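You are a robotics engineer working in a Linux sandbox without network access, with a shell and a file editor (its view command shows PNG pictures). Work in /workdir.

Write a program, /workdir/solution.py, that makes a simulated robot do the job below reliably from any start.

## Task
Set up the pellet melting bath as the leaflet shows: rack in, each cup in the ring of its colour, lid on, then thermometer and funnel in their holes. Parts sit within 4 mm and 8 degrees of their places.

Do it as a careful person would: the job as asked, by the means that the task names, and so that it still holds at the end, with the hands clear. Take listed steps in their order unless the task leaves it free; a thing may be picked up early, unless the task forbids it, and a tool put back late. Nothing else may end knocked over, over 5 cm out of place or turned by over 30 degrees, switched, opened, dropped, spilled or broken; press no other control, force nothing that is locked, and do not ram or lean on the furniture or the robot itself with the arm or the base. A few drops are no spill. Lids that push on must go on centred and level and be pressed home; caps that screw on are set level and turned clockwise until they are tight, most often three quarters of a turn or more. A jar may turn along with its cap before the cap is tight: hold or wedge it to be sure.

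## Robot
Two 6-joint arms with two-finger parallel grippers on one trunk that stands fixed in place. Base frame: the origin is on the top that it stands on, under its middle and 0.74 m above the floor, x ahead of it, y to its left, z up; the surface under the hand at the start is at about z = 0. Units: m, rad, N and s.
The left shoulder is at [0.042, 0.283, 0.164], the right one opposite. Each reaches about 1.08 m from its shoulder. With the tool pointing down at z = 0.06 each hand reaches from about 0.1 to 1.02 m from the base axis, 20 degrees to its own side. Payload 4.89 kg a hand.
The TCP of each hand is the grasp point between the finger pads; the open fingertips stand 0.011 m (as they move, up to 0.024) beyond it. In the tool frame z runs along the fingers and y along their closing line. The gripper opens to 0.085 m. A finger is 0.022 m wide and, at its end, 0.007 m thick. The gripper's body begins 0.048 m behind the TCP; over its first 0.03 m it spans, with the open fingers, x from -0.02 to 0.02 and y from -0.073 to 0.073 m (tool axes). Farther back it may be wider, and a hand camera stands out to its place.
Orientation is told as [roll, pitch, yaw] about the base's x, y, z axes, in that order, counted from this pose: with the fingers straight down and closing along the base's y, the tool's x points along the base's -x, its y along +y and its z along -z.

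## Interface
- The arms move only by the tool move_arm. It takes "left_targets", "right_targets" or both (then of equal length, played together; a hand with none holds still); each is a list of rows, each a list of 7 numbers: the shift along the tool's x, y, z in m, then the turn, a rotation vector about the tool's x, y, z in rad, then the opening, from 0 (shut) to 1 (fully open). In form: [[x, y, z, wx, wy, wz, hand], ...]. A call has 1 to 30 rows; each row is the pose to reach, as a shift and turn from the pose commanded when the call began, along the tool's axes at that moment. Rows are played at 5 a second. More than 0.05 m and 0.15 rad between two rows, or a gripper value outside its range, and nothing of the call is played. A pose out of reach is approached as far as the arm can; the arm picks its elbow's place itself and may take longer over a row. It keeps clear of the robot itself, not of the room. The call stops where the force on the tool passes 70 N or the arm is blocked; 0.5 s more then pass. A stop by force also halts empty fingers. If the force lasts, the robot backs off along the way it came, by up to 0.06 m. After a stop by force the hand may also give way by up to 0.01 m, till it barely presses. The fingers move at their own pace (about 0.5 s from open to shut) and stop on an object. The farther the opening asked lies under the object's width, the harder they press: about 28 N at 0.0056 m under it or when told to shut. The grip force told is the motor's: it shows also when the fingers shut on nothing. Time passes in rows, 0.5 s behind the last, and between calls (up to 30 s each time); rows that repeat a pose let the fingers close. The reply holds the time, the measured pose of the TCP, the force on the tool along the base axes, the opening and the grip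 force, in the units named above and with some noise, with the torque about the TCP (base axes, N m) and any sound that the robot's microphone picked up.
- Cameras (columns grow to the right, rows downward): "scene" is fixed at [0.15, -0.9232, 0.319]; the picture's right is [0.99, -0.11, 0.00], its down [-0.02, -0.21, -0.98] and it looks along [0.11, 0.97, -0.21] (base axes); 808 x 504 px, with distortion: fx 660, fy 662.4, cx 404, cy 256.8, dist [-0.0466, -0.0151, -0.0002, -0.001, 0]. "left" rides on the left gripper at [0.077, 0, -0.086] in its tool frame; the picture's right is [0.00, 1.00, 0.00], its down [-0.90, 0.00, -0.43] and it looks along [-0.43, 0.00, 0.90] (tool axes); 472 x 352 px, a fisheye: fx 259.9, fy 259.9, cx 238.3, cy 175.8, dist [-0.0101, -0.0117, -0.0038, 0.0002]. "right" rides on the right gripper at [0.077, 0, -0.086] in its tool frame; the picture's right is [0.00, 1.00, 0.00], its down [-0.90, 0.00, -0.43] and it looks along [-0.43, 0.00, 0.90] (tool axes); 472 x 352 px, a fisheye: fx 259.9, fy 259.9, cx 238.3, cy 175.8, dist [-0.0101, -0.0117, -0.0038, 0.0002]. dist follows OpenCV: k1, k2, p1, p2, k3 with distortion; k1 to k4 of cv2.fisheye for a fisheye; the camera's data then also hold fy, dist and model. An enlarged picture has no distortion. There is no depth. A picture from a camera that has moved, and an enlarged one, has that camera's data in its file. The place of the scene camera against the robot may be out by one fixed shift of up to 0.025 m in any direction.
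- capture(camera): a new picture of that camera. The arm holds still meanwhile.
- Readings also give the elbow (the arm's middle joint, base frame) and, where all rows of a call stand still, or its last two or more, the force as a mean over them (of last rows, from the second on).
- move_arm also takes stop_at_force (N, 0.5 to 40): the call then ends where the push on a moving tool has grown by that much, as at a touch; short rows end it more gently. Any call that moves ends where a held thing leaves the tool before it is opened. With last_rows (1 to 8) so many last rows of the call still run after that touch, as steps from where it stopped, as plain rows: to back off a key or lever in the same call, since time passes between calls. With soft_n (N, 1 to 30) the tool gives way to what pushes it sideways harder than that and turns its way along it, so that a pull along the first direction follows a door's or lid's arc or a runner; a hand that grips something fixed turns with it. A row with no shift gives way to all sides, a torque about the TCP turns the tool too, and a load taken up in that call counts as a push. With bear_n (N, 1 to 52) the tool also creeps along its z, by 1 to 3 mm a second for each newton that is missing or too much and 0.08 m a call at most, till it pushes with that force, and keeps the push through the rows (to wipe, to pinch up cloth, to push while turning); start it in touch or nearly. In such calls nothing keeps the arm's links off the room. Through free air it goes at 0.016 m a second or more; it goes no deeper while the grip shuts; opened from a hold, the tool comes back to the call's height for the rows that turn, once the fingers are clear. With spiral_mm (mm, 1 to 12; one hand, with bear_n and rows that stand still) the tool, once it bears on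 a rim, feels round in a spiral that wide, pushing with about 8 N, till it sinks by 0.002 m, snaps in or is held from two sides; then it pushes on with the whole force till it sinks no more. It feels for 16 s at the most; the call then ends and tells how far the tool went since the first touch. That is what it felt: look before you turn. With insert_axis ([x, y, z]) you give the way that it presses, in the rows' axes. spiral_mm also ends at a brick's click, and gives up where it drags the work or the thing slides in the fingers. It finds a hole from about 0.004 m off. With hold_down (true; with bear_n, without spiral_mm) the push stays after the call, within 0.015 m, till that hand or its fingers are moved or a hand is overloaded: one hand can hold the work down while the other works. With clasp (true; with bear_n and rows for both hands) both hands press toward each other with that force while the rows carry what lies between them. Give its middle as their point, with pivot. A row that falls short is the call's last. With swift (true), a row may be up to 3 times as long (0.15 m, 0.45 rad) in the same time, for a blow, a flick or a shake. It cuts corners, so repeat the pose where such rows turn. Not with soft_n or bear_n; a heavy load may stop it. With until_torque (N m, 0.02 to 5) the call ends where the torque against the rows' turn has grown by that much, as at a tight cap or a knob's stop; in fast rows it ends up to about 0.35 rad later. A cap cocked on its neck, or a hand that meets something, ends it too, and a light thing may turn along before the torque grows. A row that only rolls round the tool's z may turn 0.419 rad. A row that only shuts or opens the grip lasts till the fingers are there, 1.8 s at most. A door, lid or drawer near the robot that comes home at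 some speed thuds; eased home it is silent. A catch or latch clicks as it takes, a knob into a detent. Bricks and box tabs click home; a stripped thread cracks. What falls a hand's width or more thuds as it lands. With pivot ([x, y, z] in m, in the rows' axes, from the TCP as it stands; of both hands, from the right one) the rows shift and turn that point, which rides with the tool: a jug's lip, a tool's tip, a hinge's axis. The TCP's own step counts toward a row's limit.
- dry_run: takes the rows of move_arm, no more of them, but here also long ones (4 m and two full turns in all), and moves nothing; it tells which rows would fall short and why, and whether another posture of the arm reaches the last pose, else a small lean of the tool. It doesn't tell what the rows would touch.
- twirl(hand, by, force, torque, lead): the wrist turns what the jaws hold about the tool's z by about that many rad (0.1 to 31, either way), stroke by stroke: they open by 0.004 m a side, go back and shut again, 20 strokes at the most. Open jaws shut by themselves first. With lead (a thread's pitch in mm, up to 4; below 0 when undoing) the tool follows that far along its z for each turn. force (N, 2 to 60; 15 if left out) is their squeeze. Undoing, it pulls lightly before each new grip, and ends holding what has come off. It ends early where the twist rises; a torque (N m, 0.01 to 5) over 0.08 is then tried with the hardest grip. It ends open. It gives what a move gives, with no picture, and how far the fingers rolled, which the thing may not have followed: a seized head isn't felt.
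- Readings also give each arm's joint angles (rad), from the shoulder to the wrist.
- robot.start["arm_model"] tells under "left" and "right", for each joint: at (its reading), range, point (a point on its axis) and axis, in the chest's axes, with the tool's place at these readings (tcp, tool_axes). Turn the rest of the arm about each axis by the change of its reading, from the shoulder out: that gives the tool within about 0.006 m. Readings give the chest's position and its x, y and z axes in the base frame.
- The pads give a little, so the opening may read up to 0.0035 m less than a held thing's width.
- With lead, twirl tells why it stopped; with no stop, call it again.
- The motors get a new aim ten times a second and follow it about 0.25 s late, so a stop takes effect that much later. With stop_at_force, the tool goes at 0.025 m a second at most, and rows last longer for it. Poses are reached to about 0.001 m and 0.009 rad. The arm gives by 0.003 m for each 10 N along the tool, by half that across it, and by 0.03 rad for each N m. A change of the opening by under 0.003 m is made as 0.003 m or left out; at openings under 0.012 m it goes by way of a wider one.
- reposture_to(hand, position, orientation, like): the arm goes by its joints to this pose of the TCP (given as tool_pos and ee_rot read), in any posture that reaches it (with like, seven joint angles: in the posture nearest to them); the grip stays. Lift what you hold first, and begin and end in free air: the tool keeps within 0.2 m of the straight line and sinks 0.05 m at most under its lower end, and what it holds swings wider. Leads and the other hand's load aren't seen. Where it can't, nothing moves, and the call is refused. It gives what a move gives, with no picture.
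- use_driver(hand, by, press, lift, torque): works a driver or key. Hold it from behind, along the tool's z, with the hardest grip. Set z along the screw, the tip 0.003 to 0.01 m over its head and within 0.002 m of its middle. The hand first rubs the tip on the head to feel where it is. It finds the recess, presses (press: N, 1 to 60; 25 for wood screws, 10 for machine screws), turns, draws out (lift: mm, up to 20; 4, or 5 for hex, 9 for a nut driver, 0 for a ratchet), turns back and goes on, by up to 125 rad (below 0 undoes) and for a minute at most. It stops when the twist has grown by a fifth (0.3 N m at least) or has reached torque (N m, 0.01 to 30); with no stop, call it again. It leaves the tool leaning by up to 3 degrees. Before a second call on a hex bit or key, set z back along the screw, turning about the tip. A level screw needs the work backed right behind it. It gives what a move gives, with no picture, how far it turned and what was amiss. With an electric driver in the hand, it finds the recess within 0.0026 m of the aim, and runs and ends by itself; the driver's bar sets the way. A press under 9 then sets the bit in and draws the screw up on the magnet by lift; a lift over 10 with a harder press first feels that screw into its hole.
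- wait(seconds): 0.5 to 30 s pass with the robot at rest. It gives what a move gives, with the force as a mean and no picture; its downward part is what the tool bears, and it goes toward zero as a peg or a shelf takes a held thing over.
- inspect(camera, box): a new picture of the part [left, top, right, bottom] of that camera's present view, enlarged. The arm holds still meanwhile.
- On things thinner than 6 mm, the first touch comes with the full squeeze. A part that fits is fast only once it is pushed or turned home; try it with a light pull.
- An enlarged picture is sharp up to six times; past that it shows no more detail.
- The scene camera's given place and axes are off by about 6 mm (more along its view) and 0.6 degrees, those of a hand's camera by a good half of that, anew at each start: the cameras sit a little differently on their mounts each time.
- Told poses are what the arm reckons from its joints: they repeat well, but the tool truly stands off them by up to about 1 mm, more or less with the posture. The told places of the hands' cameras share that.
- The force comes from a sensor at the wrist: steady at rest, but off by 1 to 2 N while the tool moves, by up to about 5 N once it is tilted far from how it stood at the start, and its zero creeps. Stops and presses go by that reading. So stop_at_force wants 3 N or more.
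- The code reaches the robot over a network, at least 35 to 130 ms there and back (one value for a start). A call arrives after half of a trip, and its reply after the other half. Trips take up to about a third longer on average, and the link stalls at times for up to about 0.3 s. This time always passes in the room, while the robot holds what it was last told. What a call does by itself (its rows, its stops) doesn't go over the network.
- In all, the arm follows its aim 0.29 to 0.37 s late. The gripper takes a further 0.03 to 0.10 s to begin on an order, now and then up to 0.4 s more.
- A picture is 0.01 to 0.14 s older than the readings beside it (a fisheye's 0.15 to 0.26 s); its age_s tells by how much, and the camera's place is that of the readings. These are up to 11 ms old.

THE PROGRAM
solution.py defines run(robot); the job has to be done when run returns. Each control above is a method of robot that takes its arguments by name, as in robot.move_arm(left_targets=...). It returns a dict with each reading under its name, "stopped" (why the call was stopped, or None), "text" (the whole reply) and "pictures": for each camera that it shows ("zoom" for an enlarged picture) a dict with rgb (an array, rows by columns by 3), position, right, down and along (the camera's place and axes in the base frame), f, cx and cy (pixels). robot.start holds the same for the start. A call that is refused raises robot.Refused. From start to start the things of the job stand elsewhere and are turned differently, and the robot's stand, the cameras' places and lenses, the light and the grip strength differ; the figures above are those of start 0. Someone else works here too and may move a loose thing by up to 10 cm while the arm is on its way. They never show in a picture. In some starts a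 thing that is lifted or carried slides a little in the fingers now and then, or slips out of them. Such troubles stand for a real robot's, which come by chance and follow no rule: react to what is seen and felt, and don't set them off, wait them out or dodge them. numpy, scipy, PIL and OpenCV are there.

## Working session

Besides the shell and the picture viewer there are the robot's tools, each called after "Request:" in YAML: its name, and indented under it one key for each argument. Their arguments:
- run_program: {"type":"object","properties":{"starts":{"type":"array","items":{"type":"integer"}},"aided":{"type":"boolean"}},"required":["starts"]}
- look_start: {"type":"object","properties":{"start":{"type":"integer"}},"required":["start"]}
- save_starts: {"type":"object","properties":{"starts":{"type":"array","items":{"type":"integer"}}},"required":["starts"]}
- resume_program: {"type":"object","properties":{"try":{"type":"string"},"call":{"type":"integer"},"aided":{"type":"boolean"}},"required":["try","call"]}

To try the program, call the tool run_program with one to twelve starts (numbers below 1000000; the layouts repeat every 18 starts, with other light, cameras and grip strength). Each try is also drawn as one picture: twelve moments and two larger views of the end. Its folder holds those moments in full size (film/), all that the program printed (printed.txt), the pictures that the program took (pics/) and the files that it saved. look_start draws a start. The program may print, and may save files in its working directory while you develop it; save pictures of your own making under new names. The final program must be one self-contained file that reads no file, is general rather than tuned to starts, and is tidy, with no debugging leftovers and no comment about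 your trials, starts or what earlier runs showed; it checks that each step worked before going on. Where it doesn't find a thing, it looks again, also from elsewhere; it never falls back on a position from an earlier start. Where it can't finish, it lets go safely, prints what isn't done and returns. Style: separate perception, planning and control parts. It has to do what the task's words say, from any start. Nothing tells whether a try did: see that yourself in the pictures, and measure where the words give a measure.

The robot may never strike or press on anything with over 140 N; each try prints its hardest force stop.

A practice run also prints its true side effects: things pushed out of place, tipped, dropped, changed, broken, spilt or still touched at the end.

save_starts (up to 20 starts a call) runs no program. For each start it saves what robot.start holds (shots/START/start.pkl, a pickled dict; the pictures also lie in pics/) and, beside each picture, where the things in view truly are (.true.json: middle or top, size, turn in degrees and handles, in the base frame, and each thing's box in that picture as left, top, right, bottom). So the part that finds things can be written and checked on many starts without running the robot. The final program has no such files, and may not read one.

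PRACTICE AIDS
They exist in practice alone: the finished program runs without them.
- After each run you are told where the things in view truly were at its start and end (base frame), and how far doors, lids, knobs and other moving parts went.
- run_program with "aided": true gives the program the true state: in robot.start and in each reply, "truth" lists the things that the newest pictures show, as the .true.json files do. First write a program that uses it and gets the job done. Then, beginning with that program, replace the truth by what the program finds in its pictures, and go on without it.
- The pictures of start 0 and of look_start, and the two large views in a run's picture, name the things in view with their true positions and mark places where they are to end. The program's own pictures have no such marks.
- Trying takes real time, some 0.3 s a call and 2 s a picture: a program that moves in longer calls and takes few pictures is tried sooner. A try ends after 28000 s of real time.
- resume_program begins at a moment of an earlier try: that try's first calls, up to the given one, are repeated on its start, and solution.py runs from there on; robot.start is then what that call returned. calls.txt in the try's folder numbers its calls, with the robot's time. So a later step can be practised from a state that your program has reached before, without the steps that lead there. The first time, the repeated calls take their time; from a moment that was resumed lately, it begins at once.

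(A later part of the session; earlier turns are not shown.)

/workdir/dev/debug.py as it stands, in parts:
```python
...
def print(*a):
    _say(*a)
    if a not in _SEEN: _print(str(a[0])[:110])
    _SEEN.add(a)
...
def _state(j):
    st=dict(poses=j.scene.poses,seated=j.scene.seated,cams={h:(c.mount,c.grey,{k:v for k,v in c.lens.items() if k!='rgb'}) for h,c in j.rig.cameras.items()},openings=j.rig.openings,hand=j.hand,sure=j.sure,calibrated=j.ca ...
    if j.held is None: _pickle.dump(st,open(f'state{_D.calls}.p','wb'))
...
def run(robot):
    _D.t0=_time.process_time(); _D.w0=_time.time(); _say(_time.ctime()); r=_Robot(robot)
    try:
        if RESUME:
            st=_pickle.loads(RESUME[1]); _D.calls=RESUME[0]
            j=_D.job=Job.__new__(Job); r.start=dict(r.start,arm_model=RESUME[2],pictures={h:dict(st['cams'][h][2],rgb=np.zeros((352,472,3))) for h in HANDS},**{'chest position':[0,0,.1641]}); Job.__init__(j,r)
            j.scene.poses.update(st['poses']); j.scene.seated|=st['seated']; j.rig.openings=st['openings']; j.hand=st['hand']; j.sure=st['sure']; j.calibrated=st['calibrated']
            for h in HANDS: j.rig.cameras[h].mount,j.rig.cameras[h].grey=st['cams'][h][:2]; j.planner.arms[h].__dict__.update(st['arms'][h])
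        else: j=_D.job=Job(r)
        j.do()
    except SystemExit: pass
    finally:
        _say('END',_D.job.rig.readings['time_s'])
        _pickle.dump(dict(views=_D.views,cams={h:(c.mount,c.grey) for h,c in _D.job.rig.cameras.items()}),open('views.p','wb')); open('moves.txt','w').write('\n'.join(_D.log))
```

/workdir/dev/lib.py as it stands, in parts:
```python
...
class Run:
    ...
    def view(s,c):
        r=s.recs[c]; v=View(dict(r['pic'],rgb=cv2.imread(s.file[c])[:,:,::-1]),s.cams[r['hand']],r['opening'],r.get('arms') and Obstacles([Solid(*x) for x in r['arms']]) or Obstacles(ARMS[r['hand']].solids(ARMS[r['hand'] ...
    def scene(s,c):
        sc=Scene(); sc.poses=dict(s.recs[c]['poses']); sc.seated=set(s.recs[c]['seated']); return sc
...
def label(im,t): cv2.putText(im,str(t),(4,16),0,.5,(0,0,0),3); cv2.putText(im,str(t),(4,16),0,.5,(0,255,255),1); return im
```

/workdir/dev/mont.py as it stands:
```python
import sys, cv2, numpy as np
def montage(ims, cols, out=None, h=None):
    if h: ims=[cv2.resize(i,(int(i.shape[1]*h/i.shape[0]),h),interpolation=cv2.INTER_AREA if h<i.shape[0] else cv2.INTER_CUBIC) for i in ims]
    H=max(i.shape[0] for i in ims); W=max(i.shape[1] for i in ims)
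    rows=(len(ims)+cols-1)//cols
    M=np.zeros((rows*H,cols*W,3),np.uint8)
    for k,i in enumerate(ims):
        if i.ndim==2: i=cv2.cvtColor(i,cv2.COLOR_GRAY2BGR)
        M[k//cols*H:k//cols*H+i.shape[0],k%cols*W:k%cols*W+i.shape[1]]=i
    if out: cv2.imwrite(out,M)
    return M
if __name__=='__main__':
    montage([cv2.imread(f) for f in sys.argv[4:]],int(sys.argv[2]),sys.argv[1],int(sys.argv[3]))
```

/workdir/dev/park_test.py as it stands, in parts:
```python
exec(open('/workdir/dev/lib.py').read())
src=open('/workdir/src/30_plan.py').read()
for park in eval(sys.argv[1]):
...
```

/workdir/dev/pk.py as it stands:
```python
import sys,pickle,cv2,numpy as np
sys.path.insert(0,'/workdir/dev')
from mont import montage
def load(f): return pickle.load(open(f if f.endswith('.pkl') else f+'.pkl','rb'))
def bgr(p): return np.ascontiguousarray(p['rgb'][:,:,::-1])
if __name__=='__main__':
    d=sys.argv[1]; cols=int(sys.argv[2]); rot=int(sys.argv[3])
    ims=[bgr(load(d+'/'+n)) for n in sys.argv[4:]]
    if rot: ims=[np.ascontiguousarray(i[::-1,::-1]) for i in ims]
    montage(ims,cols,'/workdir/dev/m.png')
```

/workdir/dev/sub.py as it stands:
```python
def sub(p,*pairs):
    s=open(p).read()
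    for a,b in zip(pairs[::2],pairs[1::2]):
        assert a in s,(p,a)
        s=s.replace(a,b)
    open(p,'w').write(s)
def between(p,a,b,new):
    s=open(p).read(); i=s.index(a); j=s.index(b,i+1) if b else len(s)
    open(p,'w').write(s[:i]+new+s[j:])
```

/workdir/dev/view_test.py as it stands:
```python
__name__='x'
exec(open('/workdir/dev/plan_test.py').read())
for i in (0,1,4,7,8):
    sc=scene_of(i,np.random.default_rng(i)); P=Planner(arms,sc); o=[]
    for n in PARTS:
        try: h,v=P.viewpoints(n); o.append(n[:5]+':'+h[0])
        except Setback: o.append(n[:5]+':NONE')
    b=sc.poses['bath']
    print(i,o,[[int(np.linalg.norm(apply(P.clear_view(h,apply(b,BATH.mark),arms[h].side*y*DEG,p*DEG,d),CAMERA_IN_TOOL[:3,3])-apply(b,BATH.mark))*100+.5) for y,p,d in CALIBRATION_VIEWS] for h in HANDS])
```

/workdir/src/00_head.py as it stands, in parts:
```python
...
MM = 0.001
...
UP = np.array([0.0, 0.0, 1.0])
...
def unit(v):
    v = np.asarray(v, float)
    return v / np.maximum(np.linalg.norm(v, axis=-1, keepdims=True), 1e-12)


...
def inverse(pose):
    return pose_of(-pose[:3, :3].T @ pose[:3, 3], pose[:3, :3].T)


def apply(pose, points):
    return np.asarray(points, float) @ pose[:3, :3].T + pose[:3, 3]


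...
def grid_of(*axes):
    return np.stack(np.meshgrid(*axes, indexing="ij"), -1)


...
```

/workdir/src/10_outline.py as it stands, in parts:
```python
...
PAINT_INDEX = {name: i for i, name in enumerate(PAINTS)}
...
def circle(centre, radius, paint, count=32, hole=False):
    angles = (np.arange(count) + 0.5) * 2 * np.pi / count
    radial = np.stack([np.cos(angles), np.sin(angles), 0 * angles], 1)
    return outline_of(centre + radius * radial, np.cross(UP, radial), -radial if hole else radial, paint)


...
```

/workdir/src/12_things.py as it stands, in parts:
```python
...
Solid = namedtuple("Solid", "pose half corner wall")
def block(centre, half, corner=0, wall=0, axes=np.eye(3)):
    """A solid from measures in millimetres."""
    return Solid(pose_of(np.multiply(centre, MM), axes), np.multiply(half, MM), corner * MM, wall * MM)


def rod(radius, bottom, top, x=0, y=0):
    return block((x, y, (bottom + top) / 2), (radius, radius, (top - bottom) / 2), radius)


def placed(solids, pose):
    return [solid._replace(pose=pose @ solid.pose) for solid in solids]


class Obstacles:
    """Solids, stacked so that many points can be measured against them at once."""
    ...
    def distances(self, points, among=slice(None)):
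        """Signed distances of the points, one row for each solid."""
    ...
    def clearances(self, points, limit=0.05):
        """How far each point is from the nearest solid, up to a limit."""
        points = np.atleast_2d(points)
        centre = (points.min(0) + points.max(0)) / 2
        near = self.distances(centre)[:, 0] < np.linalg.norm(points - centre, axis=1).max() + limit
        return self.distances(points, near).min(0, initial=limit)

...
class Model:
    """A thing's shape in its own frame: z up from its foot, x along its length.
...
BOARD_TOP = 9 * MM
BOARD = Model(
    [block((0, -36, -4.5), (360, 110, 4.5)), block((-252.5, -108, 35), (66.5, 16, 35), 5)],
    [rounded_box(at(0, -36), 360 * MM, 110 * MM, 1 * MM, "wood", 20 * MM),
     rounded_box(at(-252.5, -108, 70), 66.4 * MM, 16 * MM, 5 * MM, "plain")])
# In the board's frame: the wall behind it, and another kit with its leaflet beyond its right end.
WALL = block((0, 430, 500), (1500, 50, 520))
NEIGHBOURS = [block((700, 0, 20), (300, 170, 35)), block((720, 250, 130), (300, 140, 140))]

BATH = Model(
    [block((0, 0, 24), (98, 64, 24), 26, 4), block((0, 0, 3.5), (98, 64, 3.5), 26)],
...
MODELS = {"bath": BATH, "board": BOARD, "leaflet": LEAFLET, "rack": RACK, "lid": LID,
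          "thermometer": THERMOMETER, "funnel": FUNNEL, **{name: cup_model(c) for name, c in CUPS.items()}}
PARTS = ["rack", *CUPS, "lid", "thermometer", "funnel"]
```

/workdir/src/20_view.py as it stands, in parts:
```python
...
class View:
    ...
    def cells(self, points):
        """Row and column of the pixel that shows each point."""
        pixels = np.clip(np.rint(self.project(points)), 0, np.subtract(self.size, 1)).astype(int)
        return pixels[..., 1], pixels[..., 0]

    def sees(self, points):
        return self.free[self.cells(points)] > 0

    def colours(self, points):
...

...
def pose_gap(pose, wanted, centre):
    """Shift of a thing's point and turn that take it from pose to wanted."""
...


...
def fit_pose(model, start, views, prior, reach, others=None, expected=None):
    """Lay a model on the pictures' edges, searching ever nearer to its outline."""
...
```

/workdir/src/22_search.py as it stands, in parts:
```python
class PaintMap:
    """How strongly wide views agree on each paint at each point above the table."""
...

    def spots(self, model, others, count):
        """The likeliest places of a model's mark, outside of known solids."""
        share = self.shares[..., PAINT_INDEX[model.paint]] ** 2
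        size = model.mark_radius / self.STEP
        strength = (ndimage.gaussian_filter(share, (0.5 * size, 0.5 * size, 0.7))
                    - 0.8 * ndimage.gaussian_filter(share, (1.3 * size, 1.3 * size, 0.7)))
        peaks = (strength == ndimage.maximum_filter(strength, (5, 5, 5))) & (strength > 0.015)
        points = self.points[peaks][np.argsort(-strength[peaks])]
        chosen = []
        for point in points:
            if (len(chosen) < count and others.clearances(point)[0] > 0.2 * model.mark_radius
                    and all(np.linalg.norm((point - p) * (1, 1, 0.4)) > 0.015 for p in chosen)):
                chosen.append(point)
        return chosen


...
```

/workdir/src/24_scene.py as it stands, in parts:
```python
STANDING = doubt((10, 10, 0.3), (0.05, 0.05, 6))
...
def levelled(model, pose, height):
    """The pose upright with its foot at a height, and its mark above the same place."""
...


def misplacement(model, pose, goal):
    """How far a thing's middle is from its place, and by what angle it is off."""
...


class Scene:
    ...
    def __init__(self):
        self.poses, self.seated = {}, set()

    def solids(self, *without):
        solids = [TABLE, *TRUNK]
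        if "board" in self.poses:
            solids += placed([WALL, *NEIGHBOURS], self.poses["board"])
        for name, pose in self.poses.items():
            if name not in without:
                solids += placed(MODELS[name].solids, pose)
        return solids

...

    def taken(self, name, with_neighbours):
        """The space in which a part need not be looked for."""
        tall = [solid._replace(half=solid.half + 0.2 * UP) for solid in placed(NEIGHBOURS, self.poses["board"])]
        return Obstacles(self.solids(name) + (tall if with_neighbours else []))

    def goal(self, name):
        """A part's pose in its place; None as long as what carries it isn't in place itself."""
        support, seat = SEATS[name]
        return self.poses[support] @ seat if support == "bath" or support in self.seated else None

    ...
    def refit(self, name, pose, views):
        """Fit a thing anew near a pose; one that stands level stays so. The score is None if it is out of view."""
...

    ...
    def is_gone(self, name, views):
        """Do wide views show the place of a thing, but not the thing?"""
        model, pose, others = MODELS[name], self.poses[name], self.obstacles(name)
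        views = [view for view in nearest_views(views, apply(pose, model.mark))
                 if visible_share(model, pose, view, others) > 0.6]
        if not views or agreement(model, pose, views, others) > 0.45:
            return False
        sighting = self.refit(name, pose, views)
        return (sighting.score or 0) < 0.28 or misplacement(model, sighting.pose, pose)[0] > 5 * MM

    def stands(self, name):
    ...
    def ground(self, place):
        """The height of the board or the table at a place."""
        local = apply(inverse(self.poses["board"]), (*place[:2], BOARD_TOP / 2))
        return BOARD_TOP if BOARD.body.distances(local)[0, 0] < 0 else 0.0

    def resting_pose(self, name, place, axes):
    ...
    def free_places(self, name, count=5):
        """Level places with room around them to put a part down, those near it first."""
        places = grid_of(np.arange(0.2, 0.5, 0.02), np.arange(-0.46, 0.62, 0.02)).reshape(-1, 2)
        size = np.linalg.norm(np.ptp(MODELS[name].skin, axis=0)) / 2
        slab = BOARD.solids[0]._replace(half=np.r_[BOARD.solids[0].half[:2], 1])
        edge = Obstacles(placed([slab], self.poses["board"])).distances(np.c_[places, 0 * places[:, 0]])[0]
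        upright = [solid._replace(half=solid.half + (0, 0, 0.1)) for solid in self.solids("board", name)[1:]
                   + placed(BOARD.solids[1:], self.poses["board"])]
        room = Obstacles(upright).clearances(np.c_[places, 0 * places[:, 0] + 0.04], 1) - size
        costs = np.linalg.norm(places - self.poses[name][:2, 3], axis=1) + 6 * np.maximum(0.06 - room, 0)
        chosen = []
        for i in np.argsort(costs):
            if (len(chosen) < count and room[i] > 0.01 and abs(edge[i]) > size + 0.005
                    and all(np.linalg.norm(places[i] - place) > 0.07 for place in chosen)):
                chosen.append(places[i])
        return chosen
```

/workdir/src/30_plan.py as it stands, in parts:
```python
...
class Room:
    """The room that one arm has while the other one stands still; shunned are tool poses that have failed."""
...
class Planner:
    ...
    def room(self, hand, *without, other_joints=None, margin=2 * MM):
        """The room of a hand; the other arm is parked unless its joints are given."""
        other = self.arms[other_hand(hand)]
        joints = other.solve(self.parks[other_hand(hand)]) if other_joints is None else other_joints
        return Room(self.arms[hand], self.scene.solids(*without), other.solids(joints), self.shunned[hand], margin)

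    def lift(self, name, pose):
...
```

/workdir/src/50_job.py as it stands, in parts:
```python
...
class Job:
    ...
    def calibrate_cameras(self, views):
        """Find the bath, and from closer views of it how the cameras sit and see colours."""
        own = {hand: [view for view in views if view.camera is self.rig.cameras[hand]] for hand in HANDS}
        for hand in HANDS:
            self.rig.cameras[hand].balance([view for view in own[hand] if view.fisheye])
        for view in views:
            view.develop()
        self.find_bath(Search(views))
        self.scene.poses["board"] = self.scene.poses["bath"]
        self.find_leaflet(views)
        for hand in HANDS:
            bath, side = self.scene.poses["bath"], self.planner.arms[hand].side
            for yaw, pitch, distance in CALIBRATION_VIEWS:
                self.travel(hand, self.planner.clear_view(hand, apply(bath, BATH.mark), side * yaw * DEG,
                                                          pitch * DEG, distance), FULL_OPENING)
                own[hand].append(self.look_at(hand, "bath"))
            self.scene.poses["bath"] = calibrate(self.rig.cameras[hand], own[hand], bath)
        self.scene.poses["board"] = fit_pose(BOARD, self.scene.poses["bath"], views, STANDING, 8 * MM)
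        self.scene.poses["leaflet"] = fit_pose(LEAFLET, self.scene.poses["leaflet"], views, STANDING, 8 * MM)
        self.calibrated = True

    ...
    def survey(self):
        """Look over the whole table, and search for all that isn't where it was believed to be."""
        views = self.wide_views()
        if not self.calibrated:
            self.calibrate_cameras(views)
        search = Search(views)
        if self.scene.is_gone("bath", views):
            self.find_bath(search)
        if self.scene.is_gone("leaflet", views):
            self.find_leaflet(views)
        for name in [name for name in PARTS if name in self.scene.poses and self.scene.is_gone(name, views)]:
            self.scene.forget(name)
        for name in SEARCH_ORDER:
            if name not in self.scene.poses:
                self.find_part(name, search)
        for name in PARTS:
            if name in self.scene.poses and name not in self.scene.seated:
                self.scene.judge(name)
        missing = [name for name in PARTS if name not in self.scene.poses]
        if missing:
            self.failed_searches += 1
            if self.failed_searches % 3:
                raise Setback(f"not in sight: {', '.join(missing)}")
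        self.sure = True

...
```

```bash
cd /workdir && ls runs | tail -15; ls dev; cat dev/show.py; grep -vE "judge|track| held|dry" runs/016_start14/log.txt | cut -c1-170 | sed -n 1,70p
```

```text
015_start4
015_start5
015_start7
015_start8
015_start9
016_start0
016_start1
016_start12
016_start14
016_start16
016_start2
016_start4
016_start7
016_start8
016_start9
b2.p
ba.py
base.py
bound.p
crop.py
debug.py
dry1.py
dry2.py
dry3.py
dry4.py
dry5.py
held.py
held2.py
kin0.py
lib.py
m.png
m0.png
m1.png
m2.png
meas2.py
meas3.py
meas4.py
meas5.py
meas6.py
meas7.py
meas8.py
measure.py
mont.py
park_test.py
pk.py
plan_mc.py
plan_real.py
plan_test.py
plan_why.py
score.py
show.py
sub.py
t1.py
t2.py
t3.py
tab.py
view_test.py
x_dry.py
exec(open('/workdir/dev/lib.py').read())
R=Run(sys.argv[1]); ims=[]
for a in sys.argv[3:]:
    c,*n=a.split(':'); v=R.view(int(c)); im=bgr(v.picture).copy()
    for k in n:
        k=[m for m in MODELS if m.startswith(k)][0]; im=draw(MODELS[k],v.rec['poses'][k],v,1,im,others=R.scene(v.call).obstacles(k))
    ims.append(label(im,c))
montage(ims,int(sys.argv[2]),'/workdir/dev/m.png')
[0|0|0] Sat Jan  2 04:20:55 2027
[44|8|85]  calibrated [array([ 1.3, -2.4,  4.2]), array([-1.2,  1.5,  1.1])] err=[-0.5  0.4 -0.4] tilt 0.1/0 dyaw -0.2 leaflet err=[-0.5 -1.8  1.1] tilt 0.0/0 dyaw 0.3
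[44|11|106]  search lid [0.75] err=[-1.1  0.3 -0.5] tilt 0.2/0 dyaw -0.0
[44|11|107]  found lid [ 344.9 -299.7    9.1] err=[-1.1  0.3 -0.4] tilt 0.0/0 dyaw -0.0
[44|12|115]  search rack [0.71] err=[-0.8  0.2 -0.6] tilt 0.5/0 dyaw -0.1
[44|12|116]  found rack [383.2 170.2   8.7] err=[-0.8  0.2 -0.3] tilt 0.0/0 dyaw -0.0
[44|13|116]  found funnel [237.  150.4  19.2] err=[-1.   0.3 -1.8] tilt 0.0/0
[44|14|122]  search thermometer [0.65] err=[-0.5 -0.6  1.9] tilt 73.9/73
[52|15|141]  study thermometer True err=[-0.5 -0.1 -0.7] tilt 73.6/73
[52|15|141]  found thermometer [167.6 274.6   1.6] err=[-0.5 -0.1 -0.7] tilt 73.6/73
[52|16|144]  search yellow cup [0.74] err=[-3.1  0.2 -2.2] tilt 2.6/0
[52|16|144]  found yellow cup [ 229.5 -390.6    8.7] err=[-2.5  0.4 -0.3] tilt 0.0/0
[52|17|146]  search black cup [0.77] err=[-0.3  0.4  1.4] tilt 0.3/0
[52|17|147]  found black cup [231.6 -26.6   9.4] err=[-0.4  0.4  0.4] tilt 0.0/0
[52|17|149]  search brown cup [0.61] err=[-0.1 -0.4 -2.9] tilt 0.3/0
[52|17|149]  found brown cup [456.4   2.6  -0.6] err=[-0.6 -0.4 -0.6] tilt 0.0/0
[52|18|151]  search white cup [0.65] err=[-1.2  1.7 -4.1] tilt 1.9/0
[52|18|151]  found white cup [ 204.2 -288.3    8.8] err=[-0.8  1.7 -0.2] tilt 0.0/0
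[52|19|153] PLAN rack left final w=14 lean=0 open=36 cost=0.18 (0.04,0.07)
[72|20|191]  lower: 0.2 mm left [-0.1, 0.4, 1.4] True
[77|23|202] PLAN yellow cup right final w=38 lean=-15 open=60 cost=1.28 (0.48,0.48)
[110|27|252]  search yellow cup [0.34, 0.21, 0.14] err=[-0.8  0.3  2.9] tilt 83.1/83
[118|28|264]  study yellow cup False err=[-0.3  0.7 -0.7] tilt 82.7/83
[124|29|274]  study yellow cup False err=[-0.2  0.6 -1.2] tilt 82.9/83
[124|29|274]  found yellow cup False 
[124|29|274] Setback: not in sight: yellow cup
[151|32|313]  search yellow cup [0.41, 0.09] err=[0.3 0.8 2.6] tilt 77.3/83
[159|33|325]  study yellow cup False err=[-0.3  0.6 -0.6] tilt 82.2/83
[159|33|325]  found yellow cup False 
[159|33|325] Setback: not in sight: yellow cup
[178|36|351]  search yellow cup [0.36, 0.21, 0.13] err=[-0.9  0.8  2.2] tilt 84.4/83
[186|37|364]  study yellow cup False err=[-0.4  0.7 -0.5] tilt 82.8/83
[192|38|373]  study yellow cup False err=[-0.6  0.5 -0.7] tilt 82.2/83
[192|38|373]  found yellow cup False 
[192|38|373] Setback: the yellow cup hasn't been found
[219|42|415]  search yellow cup [0.43, 0.01] err=[-0.3  0.9  0.8] tilt 79.0/83
[227|43|427]  study yellow cup False err=[-0.2  0.5 -0.5] tilt 82.3/83
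[227|43|427]  found yellow cup False 
[227|43|427] Setback: not in sight: yellow cup
[246|46|449]  search yellow cup [0.37, 0.2, 0.13] err=[-0.8  0.7  2.4] tilt 84.3/83
[254|47|461]  study yellow cup False err=[-0.3  0.8 -0.9] tilt 82.0/83
[260|48|471]  study yellow cup False err=[-0.1  0.5 -1.4] tilt 83.7/83
[260|48|471]  found yellow cup False 
[260|48|471] Setback: not in sight: yellow cup
[287|53|505]  search yellow cup [0.43, 0.08, 0.05] err=[0.  0.7 1.7] tilt 78.9/83
[295|54|518]  study yellow cup False err=[-0.4  0.6 -0.7] tilt 82.1/83
[295|54|518]  found yellow cup False 
[295|54|518] Setback: the yellow cup hasn't been found
[314|58|549]  search yellow cup [0.37, 0.21, 0.12] err=[-1.   0.4  2. ] tilt 84.3/83
[322|59|562]  study yellow cup False err=[-0.3  0.5 -0.7] tilt 82.5/83
[328|60|572]  study yellow cup False err=[ 0.   0.6 -0.5] tilt 83.4/83
[328|60|572]  found yellow cup False 
[328|60|572] Setback: not in sight: yellow cup
[355|64|605]  search yellow cup [0.42, 0.11] err=[0.3 0.8 2.5] tilt 78.2/83
[363|64|618]  study yellow cup False err=[-0.2  0.6 -0.6] tilt 82.1/83
[363|64|618]  found yellow cup False 
[363|64|618] Setback: not in sight: yellow cup
[382|69|645]  search yellow cup [0.36, 0.22, 0.15, 0.1] err=[-0.8  0.8  2.9] tilt 84.1/83
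[390|70|660]  study yellow cup False err=[-0.2  0.8 -0.4] tilt 82.2/83
[396|71|670]  study yellow cup False err=[-0.5  0.4 -1. ] tilt 81.5/83
[396|71|670]  found yellow cup False 
[396|71|670] Setback: the yellow cup hasn't been found
[423|75|702]  search yellow cup [0.42, -0.01] err=[-0.1  0.8  1.3] tilt 78.1/83
[431|75|713]  study yellow cup False err=[-0.2  0.6 -0.5] tilt 82.5/83
[431|75|713]  found yellow cup False 
[431|75|713] Setback: not in sight: yellow cup
[450|79|737]  search yellow cup [0.34, 0.21, 0.13] err=[-0.8  0.7  2.2] tilt 84.7/83
[458|80|749]  study yellow cup False err=[-0.2  0.6 -1. ] tilt 82.5/83
[464|81|760]  study yellow cup False err=[-0.1  0.7 -0.7] tilt 83.1/83
[464|81|760]  found yellow cup False 
```

```bash
cd /workdir && cat build.py; cat shots/14/pics/000_scene.true.json 2>/dev/null | head -c 3000; ls shots | head -50
```

```text
"""build.py [final] [resume RUN CALL] [-x extra.py] [-s STEPS]"""
import sys,glob,pickle
a=sys.argv[1:]
s=''.join(open(f).read() for f in sorted(glob.glob('/workdir/src/*.py')))
if 'final' not in a:
    r=None
    if 'resume' in a:
        i=a.index('resume'); r=(int(a[i+2]),open(f'/workdir/runs/{a[i+1]}/state{a[i+2]}.p','rb').read(),pickle.load(open('/workdir/shots/0/start.pkl','rb'))['arm_model'])
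    s+=f'\nRESUME={r!r}\n'+open('/workdir/dev/debug.py').read()
    if '-x' in a: s+=open(a[a.index('-x')+1]).read()
    if '-s' in a: s+=f'\nMOST_STEPS={a[a.index("-s")+1]}\n'
open('/workdir/solution.py','w').write(s); compile(s,'solution.py','exec'); print(len(s.splitlines()),'lines')
{"time_s": 0.0, "things": [{"name": "cup rack", "centre": [0.384, 0.17, 0.043], "size": [0.182, 0.114, 0.068], "yaw": -46.0, "tilt": 0, "foot_top_z": [0.009, 0.077], "box": [308, 187, 399, 276]}, {"name": "white pellet cup", "centre": [0.205, -0.29, 0.039], "size": [0.038, 0.038, 0.06], "yaw": -113.0, "tilt": 0, "foot_top_z": [0.009, 0.07], "box": [566, 293, 593, 315]}, {"name": "brown pellet cup", "centre": [0.457, 0.003, 0.03], "size": [0.038, 0.038, 0.06], "yaw": -149.0, "tilt": 0, "foot_top_z": [0.0, 0.061], "box": [421, 183, 440, 208]}, {"name": "yellow pellet cup", "centre": [0.232, -0.391, 0.039], "size": [0.038, 0.038, 0.06], "yaw": -178.0, "tilt": 0, "foot_top_z": [0.009, 0.07], "box": [611, 277, 640, 300]}, {"name": "black pellet cup", "centre": [0.232, -0.027, 0.039], "size": [0.038, 0.038, 0.06], "yaw": 7.0, "tilt": 0, "foot_top_z": [0.009, 0.07], "box": [441, 286, 462, 308]}, {"name": "bath lid", "centre": [0.346, -0.3, 0.042], "size": [0.206, 0.138, 0.065], "yaw": -90.0, "tilt": 0, "foot_top_z": [0.009, 0.074], "box": [523, 206, 625, 274]}, {"name": "dial thermometer", "centre": [0.212, 0.29, 0.016], "size": [0.038, 0.038, 0.097], "yaw": 109.0, "tilt": 73, "foot_top_z": [-0.017, 0.048], "box": [283, 291, 309, 337]}, {"name": "filling funnel", "centre": [0.238, 0.15, 0.068], "size": [0.05, 0.05, 0.094], "yaw": -90.0, "tilt": 0, "foot_top_z": [0.021, 0.115], "box": [349, 279, 376, 307]}, {"name": "bath leaflet", "centre": [0.616, -0.053, 0.133], "size": [0.42, 0.193, 0.265], "yaw":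 -91.0, "tilt": 0, "foot_top_z": [0.0, 0.265], "box": [346, 40, 564, 176]}, {"name": "melting bath", "centre": [0.346, -0.055, 0.033], "size": [0.196, 0.128, 0.048], "yaw": -90.0, "tilt": 0, "foot_top_z": [0.009, 0.057], "box": [414, 210, 511, 277]}, {"name": "bath board", "centre": [0.31, -0.055, 0.04], "size": [0.72, 0.22, 0.079], "yaw": -90.0, "tilt": 0, "foot_top_z": [0.0, 0.079], "box": [293, 207, 632, 322]}]}0
1
10
11
12
13
14
15
16
17
18
19
2
20
21
22
23
24
25
26
27
28
29
3
30
31
32
33
34
35
4
5
6
7
8
9
```

```bash
cd /workdir && export OMP_NUM_THREADS=1 OPENBLAS_NUM_THREADS=1 && cat > dev/nb.py <<'EOF'
exec(open('/workdir/dev/lib.py').read())
ims=[]
for run in sys.argv[1:]:
    R=Run(run); calls=sorted(R.recs); last=R.recs[calls[-1]]; board=last['poses']['board']
    v=R.view(calls[0])
    xs=np.arange(0.28,0.72,0.001); ys=np.arange(0.22,-0.22,-0.001)
    P=grid_of(ys,xs,[0.0])[:,:,0][...,[1,0,2]]
    W=apply(board,P); c=v.colours(W)*v.camera.grey
    im=np.clip(c,0,255).astype(np.uint8)[:,:,::-1].copy()
    ims.append(label(im,f"{run} {board[:2,3].round(3)}"))
montage(ims,3,'/workdir/dev/m.png')
EOF
python dev/nb.py 016_start0 016_start1 016_start12 016_start14 016_start16 016_start2 016_start4 016_start7 016_start8
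```

```text
(no output)
```

View /workdir/dev/m.png

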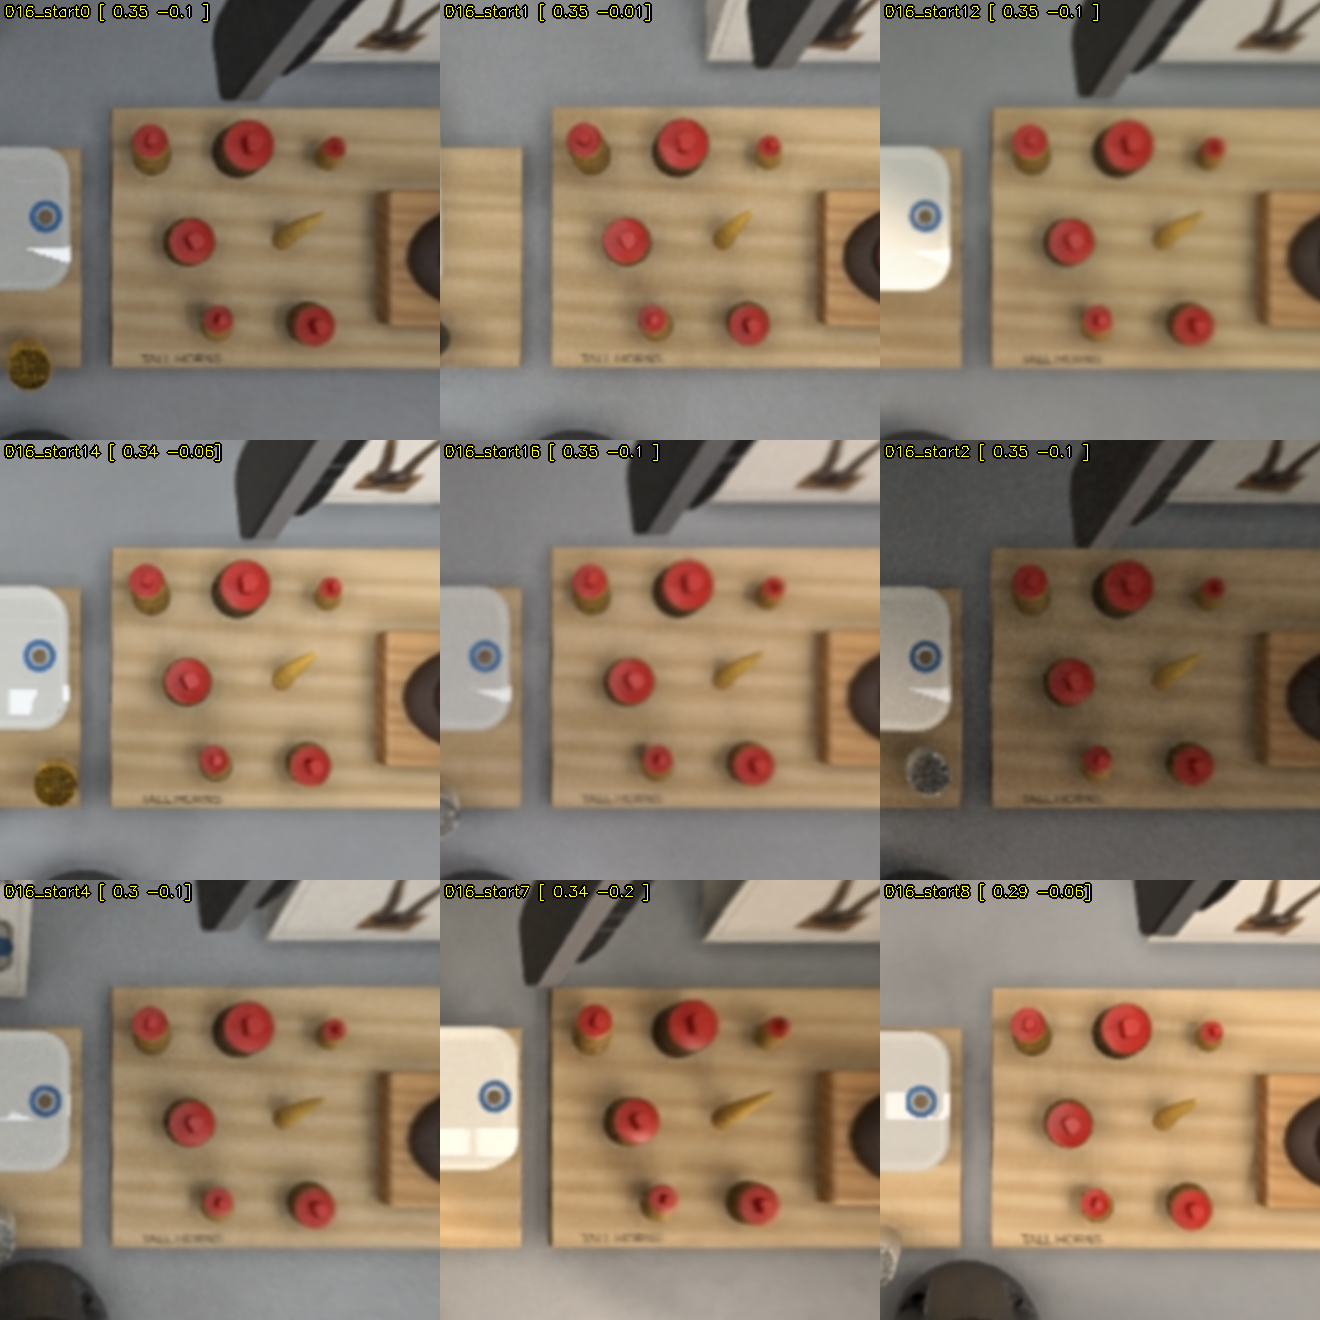

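```bash
cd /workdir && export OMP_NUM_THREADS=1 OPENBLAS_NUM_THREADS=1 && cat > /tmp/a.py <<'EOF'
exec(open('/workdir/dev/lib.py').read())
a=cv2.imread('/workdir/shots/14/pics/000_scene.png')
R=Run('016_start14'); calls=sorted(R.recs)
ims=[cv2.resize(bgr(R.view(c).picture),(676,504)) for c in calls if R.recs[c]['pic'].get('model')=='fisheye' and R.recs[c]['tool'][1,3]<-0.5][:1]
cv2.imwrite('/workdir/dev/m.png',np.hstack([a]+ims))
EOF
python /tmp/a.py
```

```text
(no output)
```

View /workdir/dev/m.png

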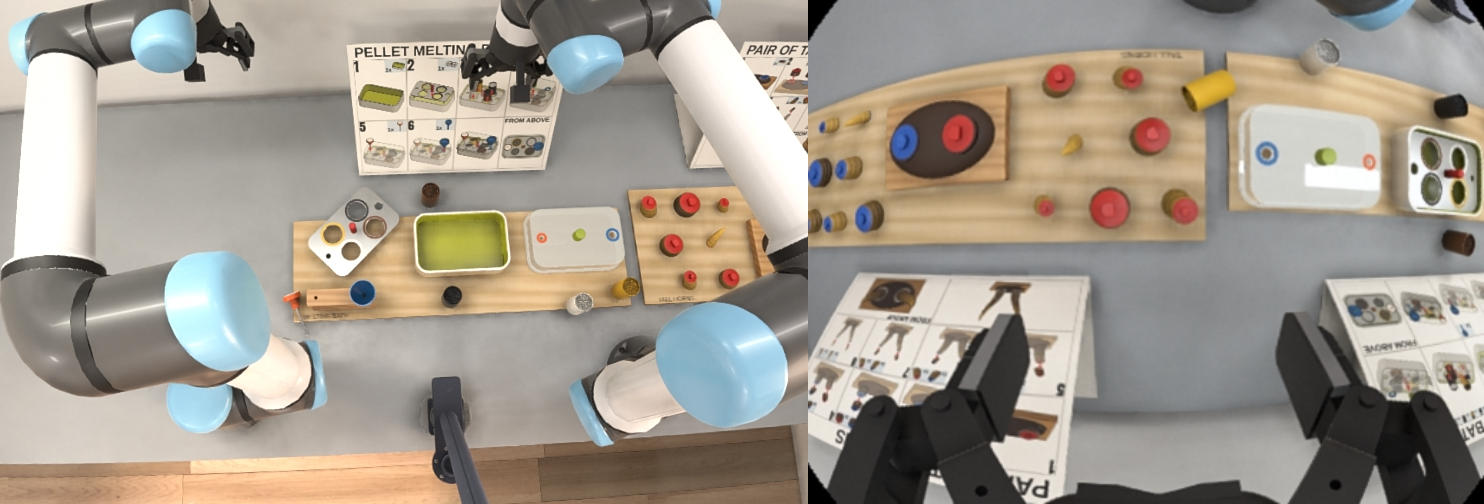

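```bash
cd /workdir && export OMP_NUM_THREADS=1 OPENBLAS_NUM_THREADS=1 && cp -r src src_bak16 && cat > /tmp/e.py <<'EOF'
exec(open('/workdir/dev/sub.py').read())
between('src/12_things.py',"# In the board's frame: the wall","BATH = Model(",'''# In the board's frame: the wall behind it; beyond its right end another kit's board, with the space
# over its far part and its leaflet to keep out of.
WALL = block((0, 430, 500), (1500, 50, 520))
NEXT_BOARD = block((692, -17, -4.5), (300, 130, 4.5))
NEXT_KIT = [block((780, -17, 35), (230, 130, 35)), block((720, 250, 130), (300, 140, 140))]

''')
sub('src/24_scene.py',
'''        self.poses, self.seated = {}, set()
''','''        self.poses, self.seated, self.clutter = {}, set(), []
''',
'''            solids += placed([WALL, *NEIGHBOURS], self.poses["board"])
''','''            solids += placed([WALL, NEXT_BOARD, *NEXT_KIT], self.poses["board"])
''',
'''    def taken(self, name, with_neighbours):
        """The space in which a part need not be looked for."""
        tall = [solid._replace(half=solid.half + 0.2 * UP) for solid in placed(NEIGHBOURS, self.poses["board"])]
        return Obstacles(self.solids(name) + (tall if with_neighbours else []))
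''','''    def taken(self, name, with_next_board):
        """The space in which a part need not be looked for."""
        others = placed(NEXT_KIT + [NEXT_BOARD] * with_next_board, self.poses["board"])
        return Obstacles(self.solids(name) + [solid._replace(half=solid.half + 0.2 * UP) for solid in others])

    def note_clutter(self, views):
        """Note what stands on the near end of the next board: where no view shows its wood, and no part is."""
        board, step = self.poses["board"], 12
        local = grid_of(np.arange(398, 556, step), np.arange(-140, 110, step), [0]).reshape(-1, 3)
        places = apply(board, local * MM)
        bare = np.any([view.sees(places) & (view.shares[(*view.cells(places), PAINT_INDEX["wood"])] > 0.4)
                       for view in views], axis=0)
        for name in PARTS:
            if name in self.poses:
                skin = apply(self.poses[name], MODELS[name].skin)
                bare |= np.linalg.norm((places[:, None] - skin)[..., :2], axis=2).min(1) < 20 * MM
        self.clutter = placed([rod(step, 0, 45, x, y) for x, y, _ in local[~bare]], board)
''',
'''        """The height of the board or the table at a place."""
        local = apply(inverse(self.poses["board"]), (*place[:2], BOARD_TOP / 2))
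        return BOARD_TOP if BOARD.body.distances(local)[0, 0] < 0 else 0.0
''','''        """The height of the boards or the table at a place."""
        boards = Obstacles(placed([BOARD.solids[0], NEXT_BOARD], self.poses["board"]))
        return BOARD_TOP if boards.clearances((*place[:2], BOARD_TOP / 2))[0] < 0 else 0.0
''',
'''        sighting = self.refit(name, pose, views)
        return (sighting.score or 0) < 0.28 or misplacement(model, sighting.pose, pose)[0] > 5 * MM
''','''        score, fitted = self.refit(name, pose, views)
        shift, mark = pose_gap(pose, fitted, model.mark)[:3], apply(pose, model.mark)
        across = max(np.linalg.norm(np.cross(shift, unit(view.eye - mark))) for view in views)
        return (score or 0) < 0.28 or across > 5 * MM
''',
'''        upright = [solid._replace(half=solid.half + (0, 0, 0.1)) for solid in self.solids("board", name)[1:]
''','''        upright = [solid._replace(half=solid.half + (0, 0, 0.1)) for solid in self.solids("board", name)[1:]
''')
sub('src/30_plan.py','''        return Room(self.arms[hand], self.scene.solids(*without), other.solids(joints), self.shunned[hand], margin)
''','''        solids = self.scene.solids(*without) + self.scene.clutter
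        return Room(self.arms[hand], solids, other.solids(joints), self.shunned[hand], margin)
''')
sub('src/50_job.py','''        self.scene.poses["board"] = fit_pose(BOARD, self.scene.poses["bath"], views, STANDING, 8 * MM)
''','''        board = fit_pose(BOARD, self.scene.poses["bath"], views, STANDING, 8 * MM)
        self.scene.poses["board"] = levelled(BOARD, board, BOARD_TOP)
''',
'''        missing = [name for name in PARTS if name not in self.scene.poses]
''','''        self.scene.note_clutter(views)
        missing = [name for name in PARTS if name not in self.scene.poses]
''')
sub('dev/debug.py',"st=dict(poses=j.scene.poses,","st=dict(clutter=[tuple(x) for x in j.scene.clutter],poses=j.scene.poses,","j.scene.poses.update(st['poses']);","j.scene.poses.update(st['poses']); j.scene.clutter=[Solid(*x) for x in st.get('clutter',[])];")
EOF
python /tmp/e.py; grep -n NEIGHBOURS src/*.py dev/*.py
cat > dev/nb.py <<'EOF'
exec(open('/workdir/dev/lib.py').read())
ims=[]
for run in sys.argv[1:]:
    run,_,first=run.partition(':')
    R=Run(run); calls=[c for c in sorted(R.recs) if c>=int(first or 0)]; last=R.recs[calls[-1]]; board=last['poses']['board']
    views=[R.view(c) for c in calls[:8]]; v=views[0]
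    sc=R.scene(calls[-1] if first else calls[20]); sc.poses['board']=levelled(BOARD,board,BOARD_TOP)
    if first: sc.poses['yellow cup']=R.recs[116]['poses']['yellow cup']
    sc.note_clutter(views)
    xs=np.arange(0.28,0.72,0.001); ys=np.arange(0.22,-0.22,-0.001)
    P=grid_of(ys,xs,[0.0])[:,:,0][...,[1,0,2]]
    W=apply(board,P); c=v.colours(W)*v.camera.grey
    im=np.clip(c,0,255).astype(np.uint8)[:,:,::-1].copy()
    for s in sc.clutter:
        p=(inverse(board)@s.pose)[:3,3]; cv2.circle(im,(int((p[0]-0.28)*1000),int((0.22-p[1])*1000)),int(s.half[0]*1000),(255,255,0),1)
    ims.append(label(im,f"{run} {len(sc.clutter)}"))
montage(ims,3,'/workdir/dev/m.png')
EOF
python -c "
exec(open('/workdir/dev/lib.py').read())
R=Run('016_start14'); print([(c,R.recs[c]['why'][-1]) for c in sorted(R.recs) if 80<c<130])"; python dev/nb.py 016_start0 016_start1 016_start2 016_start7 016_start8 016_start4
```

```text
dev/t1.py:17:        others=[s for k,p in W.items() for s in placed(MODELS[k].solids,p)]+placed(NEIGHBOURS,W['board'])+TRUNK+[rod(77,0,230,60,420),rod(77,0,230,60,-420)]
[(84, 'sight'), (85, 'confirm'), (87, 'sight'), (95, 'wide_views'), (96, 'wide_views'), (99, 'wide_views'), (100, 'wide_views'), (105, 'wide_views'), (106, 'wide_views'), (109, 'wide_views'), (110, 'wide_views'), (115, 'study'), (118, 'study'), (121, 'study'), (124, 'study'), (128, 'wide_views'), (129, 'wide_views')]
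```

View /workdir/dev/m.png

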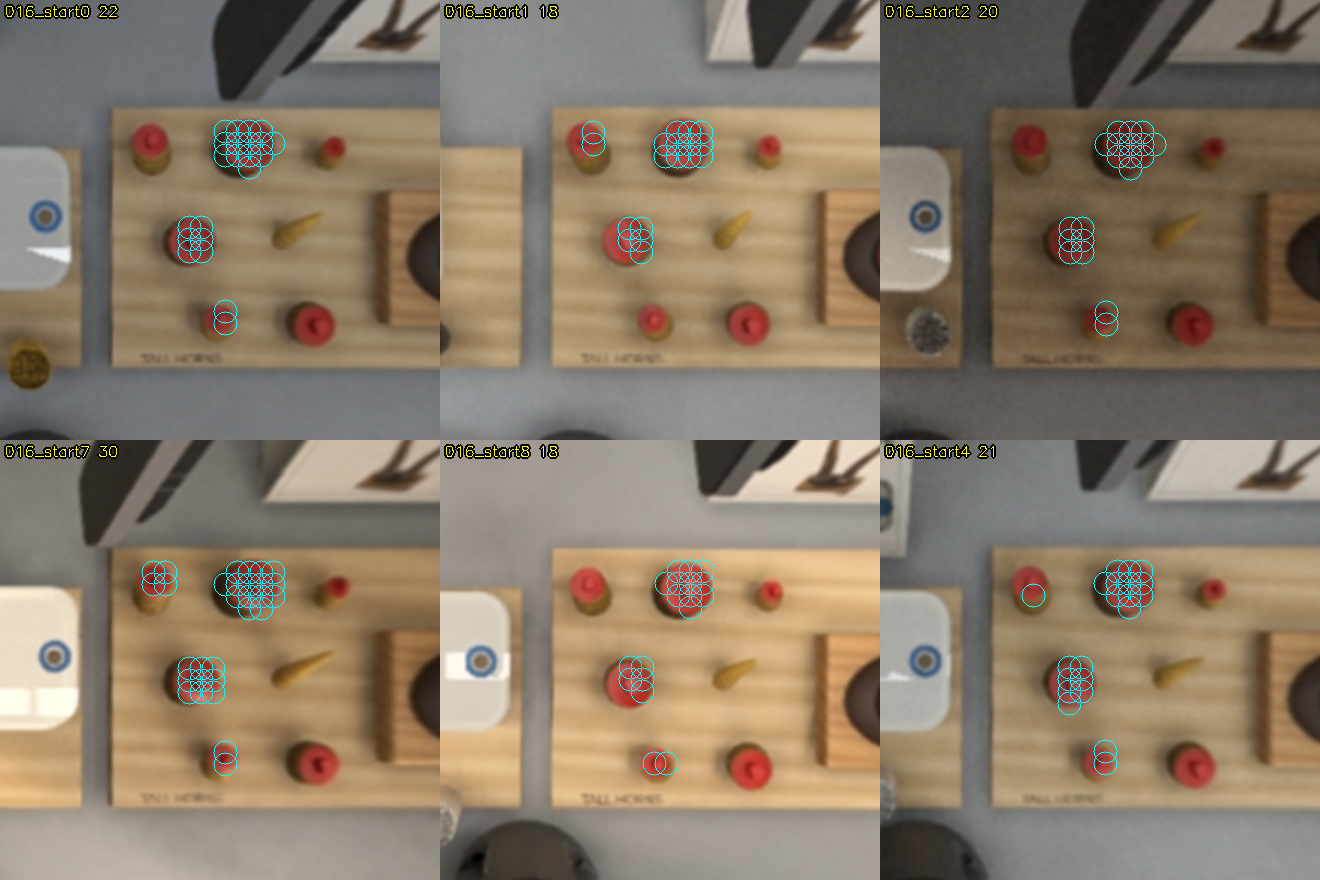

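```bash
cd /workdir && export OMP_NUM_THREADS=1 OPENBLAS_NUM_THREADS=1 && cat > /tmp/e.py <<'EOF'
exec(open('/workdir/dev/sub.py').read())
sub('src/12_things.py','NEXT_KIT = [block((780, -17, 35), (230, 130, 35))','NEXT_KIT = [block((770, -17, 35), (250, 130, 35))')
sub('src/22_search.py','''    def spots(self, model, others, count):''','''    def occupied(self, height):
        """Points at a height, a centimetre apart, at which the views show neither wood nor the table."""
        layer = np.s_[::2, ::2, np.abs(self.points[0, 0, :, 2] - height).argmin()]
        shares = self.shares[layer]
        return self.points[layer][shares[..., PAINT_INDEX["wood"]] + shares[..., PAINT_INDEX["pale"]] < 0.4]

    def spots(self, model, others, count):''')
between('src/24_scene.py','    def note_clutter(','    def goal(','''    def note_clutter(self, paints):
        """Note what stands on the near end of the next board, other than parts that have rolled there."""
        points = paints.occupied(0.035)
        board, kit = (Obstacles(placed(solids, self.poses["board"])) for solids in ([NEXT_BOARD], NEXT_KIT))
        points = points[(board.clearances(points * (1, 1, 0.1)) < 0) & (kit.clearances(points) > 0)]
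        for name in self.poses.keys() & PARTS:
            skin = apply(self.poses[name], MODELS[name].skin)
            points = points[np.linalg.norm((points[:, None] - skin)[..., :2], axis=2).min(1) > 15 * MM]
        self.clutter = [rod(10, 0, 55, x, y) for x, y, _ in points / MM]

''')
sub('src/50_job.py','self.scene.note_clutter(views)','self.scene.note_clutter(search.paints)')
sub('dev/nb.py','sc.note_clutter(views)','sc.note_clutter(PaintMap([v for v in views if v.fisheye]))',"R.recs[116]","R.recs[121]","calls[-1] if first","95 if first")
EOF
python /tmp/e.py; python dev/nb.py 016_start0 016_start1 016_start2 016_start7 016_start8 016_start14:95
```

```text
(no output)
```

View /workdir/dev/m.png

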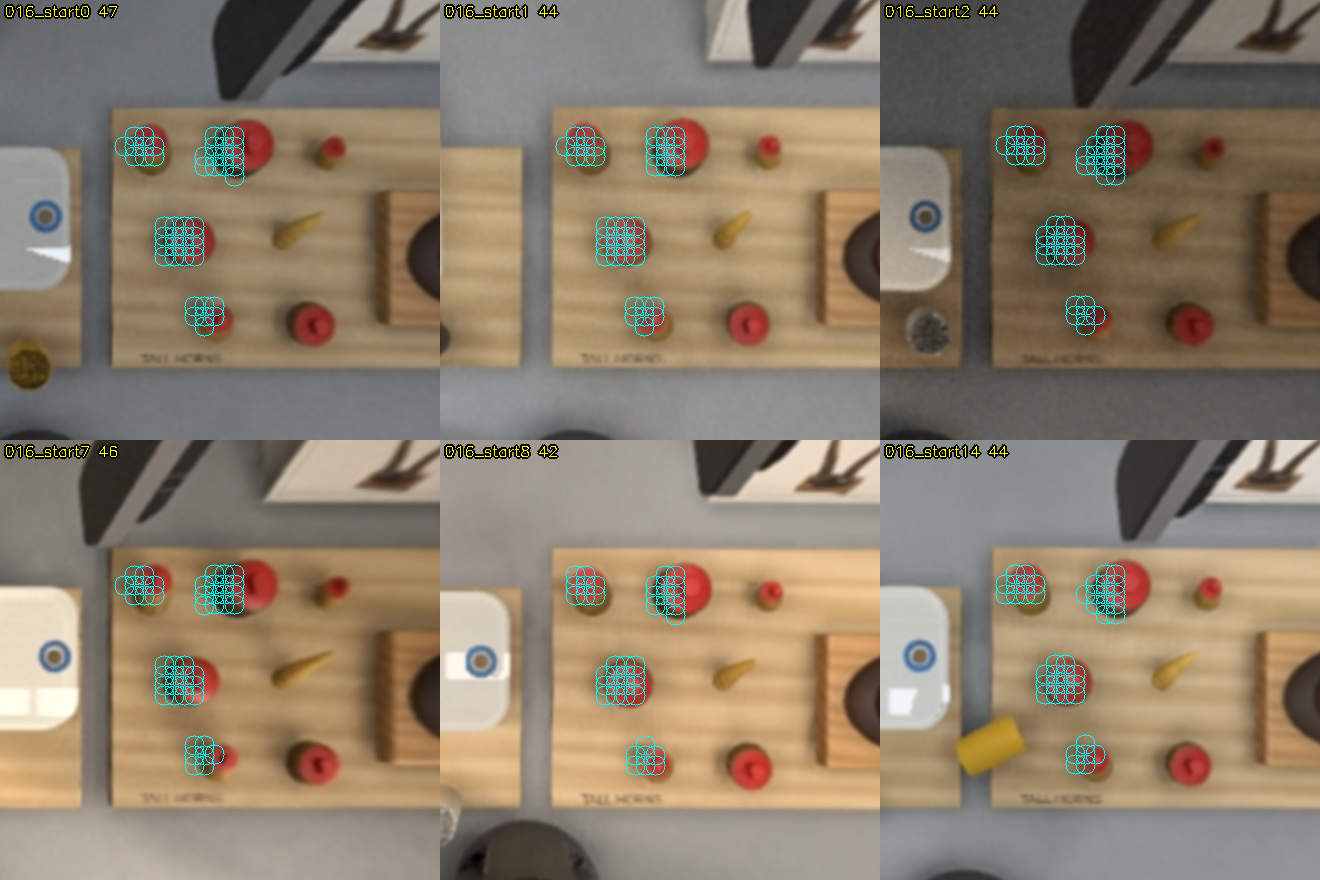

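```bash
cd /workdir && export OMP_NUM_THREADS=1 OPENBLAS_NUM_THREADS=1 && python dev/view_test.py 2>&1 | tail -5; python dev/plan_real.py 016_start0 016_start14 2>&1 | tail -22; python build.py
```

```text
0 ['rack:l', 'yello:r', 'black:r', 'white:r', 'brown:r', 'lid:r', 'therm:l', 'funne:l'] [[25, 26, 31], [25, 26, 31]]
1 ['rack:l', 'yello:r', 'black:r', 'white:r', 'brown:l', 'lid:r', 'therm:l', 'funne:l'] [[25, 26, 31], [25, 26, 31]]
4 ['rack:l', 'yello:r', 'black:r', 'white:r', 'brown:l', 'lid:r', 'therm:l', 'funne:l'] [[25, 26, 31], [25, 26, 31]]
7 ['rack:l', 'yello:r', 'black:r', 'white:r', 'brown:r', 'lid:r', 'therm:l', 'funne:r'] [[25, 26, 31], [25, 26, 31]]
8 ['rack:l', 'yello:r', 'black:r', 'white:r', 'brown:l', 'lid:r', 'therm:l', 'funne:l'] [[25, 26, 31], [25, 26, 31]]
016_start0 ['bath', 'board', 'leaflet', 'lid', 'rack', 'funnel', 'thermometer', 'yellow cup', 'black cup', 'brown cup', 'white cup'] (array([270.6 , 183.1 ,  11.15]), array([-0.43,  0.9 ,  0.08]))
016_start0 rack:l b0 c0.6 | yello:l b0 c1.6 | black:r b0 c0.1 | white:l b0 c0.4 | brown:r b0 c0.2 | lid:r b0 c0.1 | therm:l(stage 305,180) b90 c4.2 | therm:l b45 c1.7 | funne:r b0 c0.3 18s
016_start14 ['bath', 'board', 'leaflet', 'lid', 'rack', 'funnel', 'thermometer', 'yellow cup', 'black cup', 'brown cup', 'white cup'] (array([167.6 , 274.63,   1.59]), array([0.91, 0.32, 0.28]))
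016_start14 rack:l b0 c0.2 | yello:r b-15 c1.3 | black:l b0 c0.3 | white:r b0 c0.7 | brown:l b0 c0.2 | lid:r b0 c0.1 | therm:l b15 c1.8 | funne:l b0 c0.3 17s
2221 lines
```

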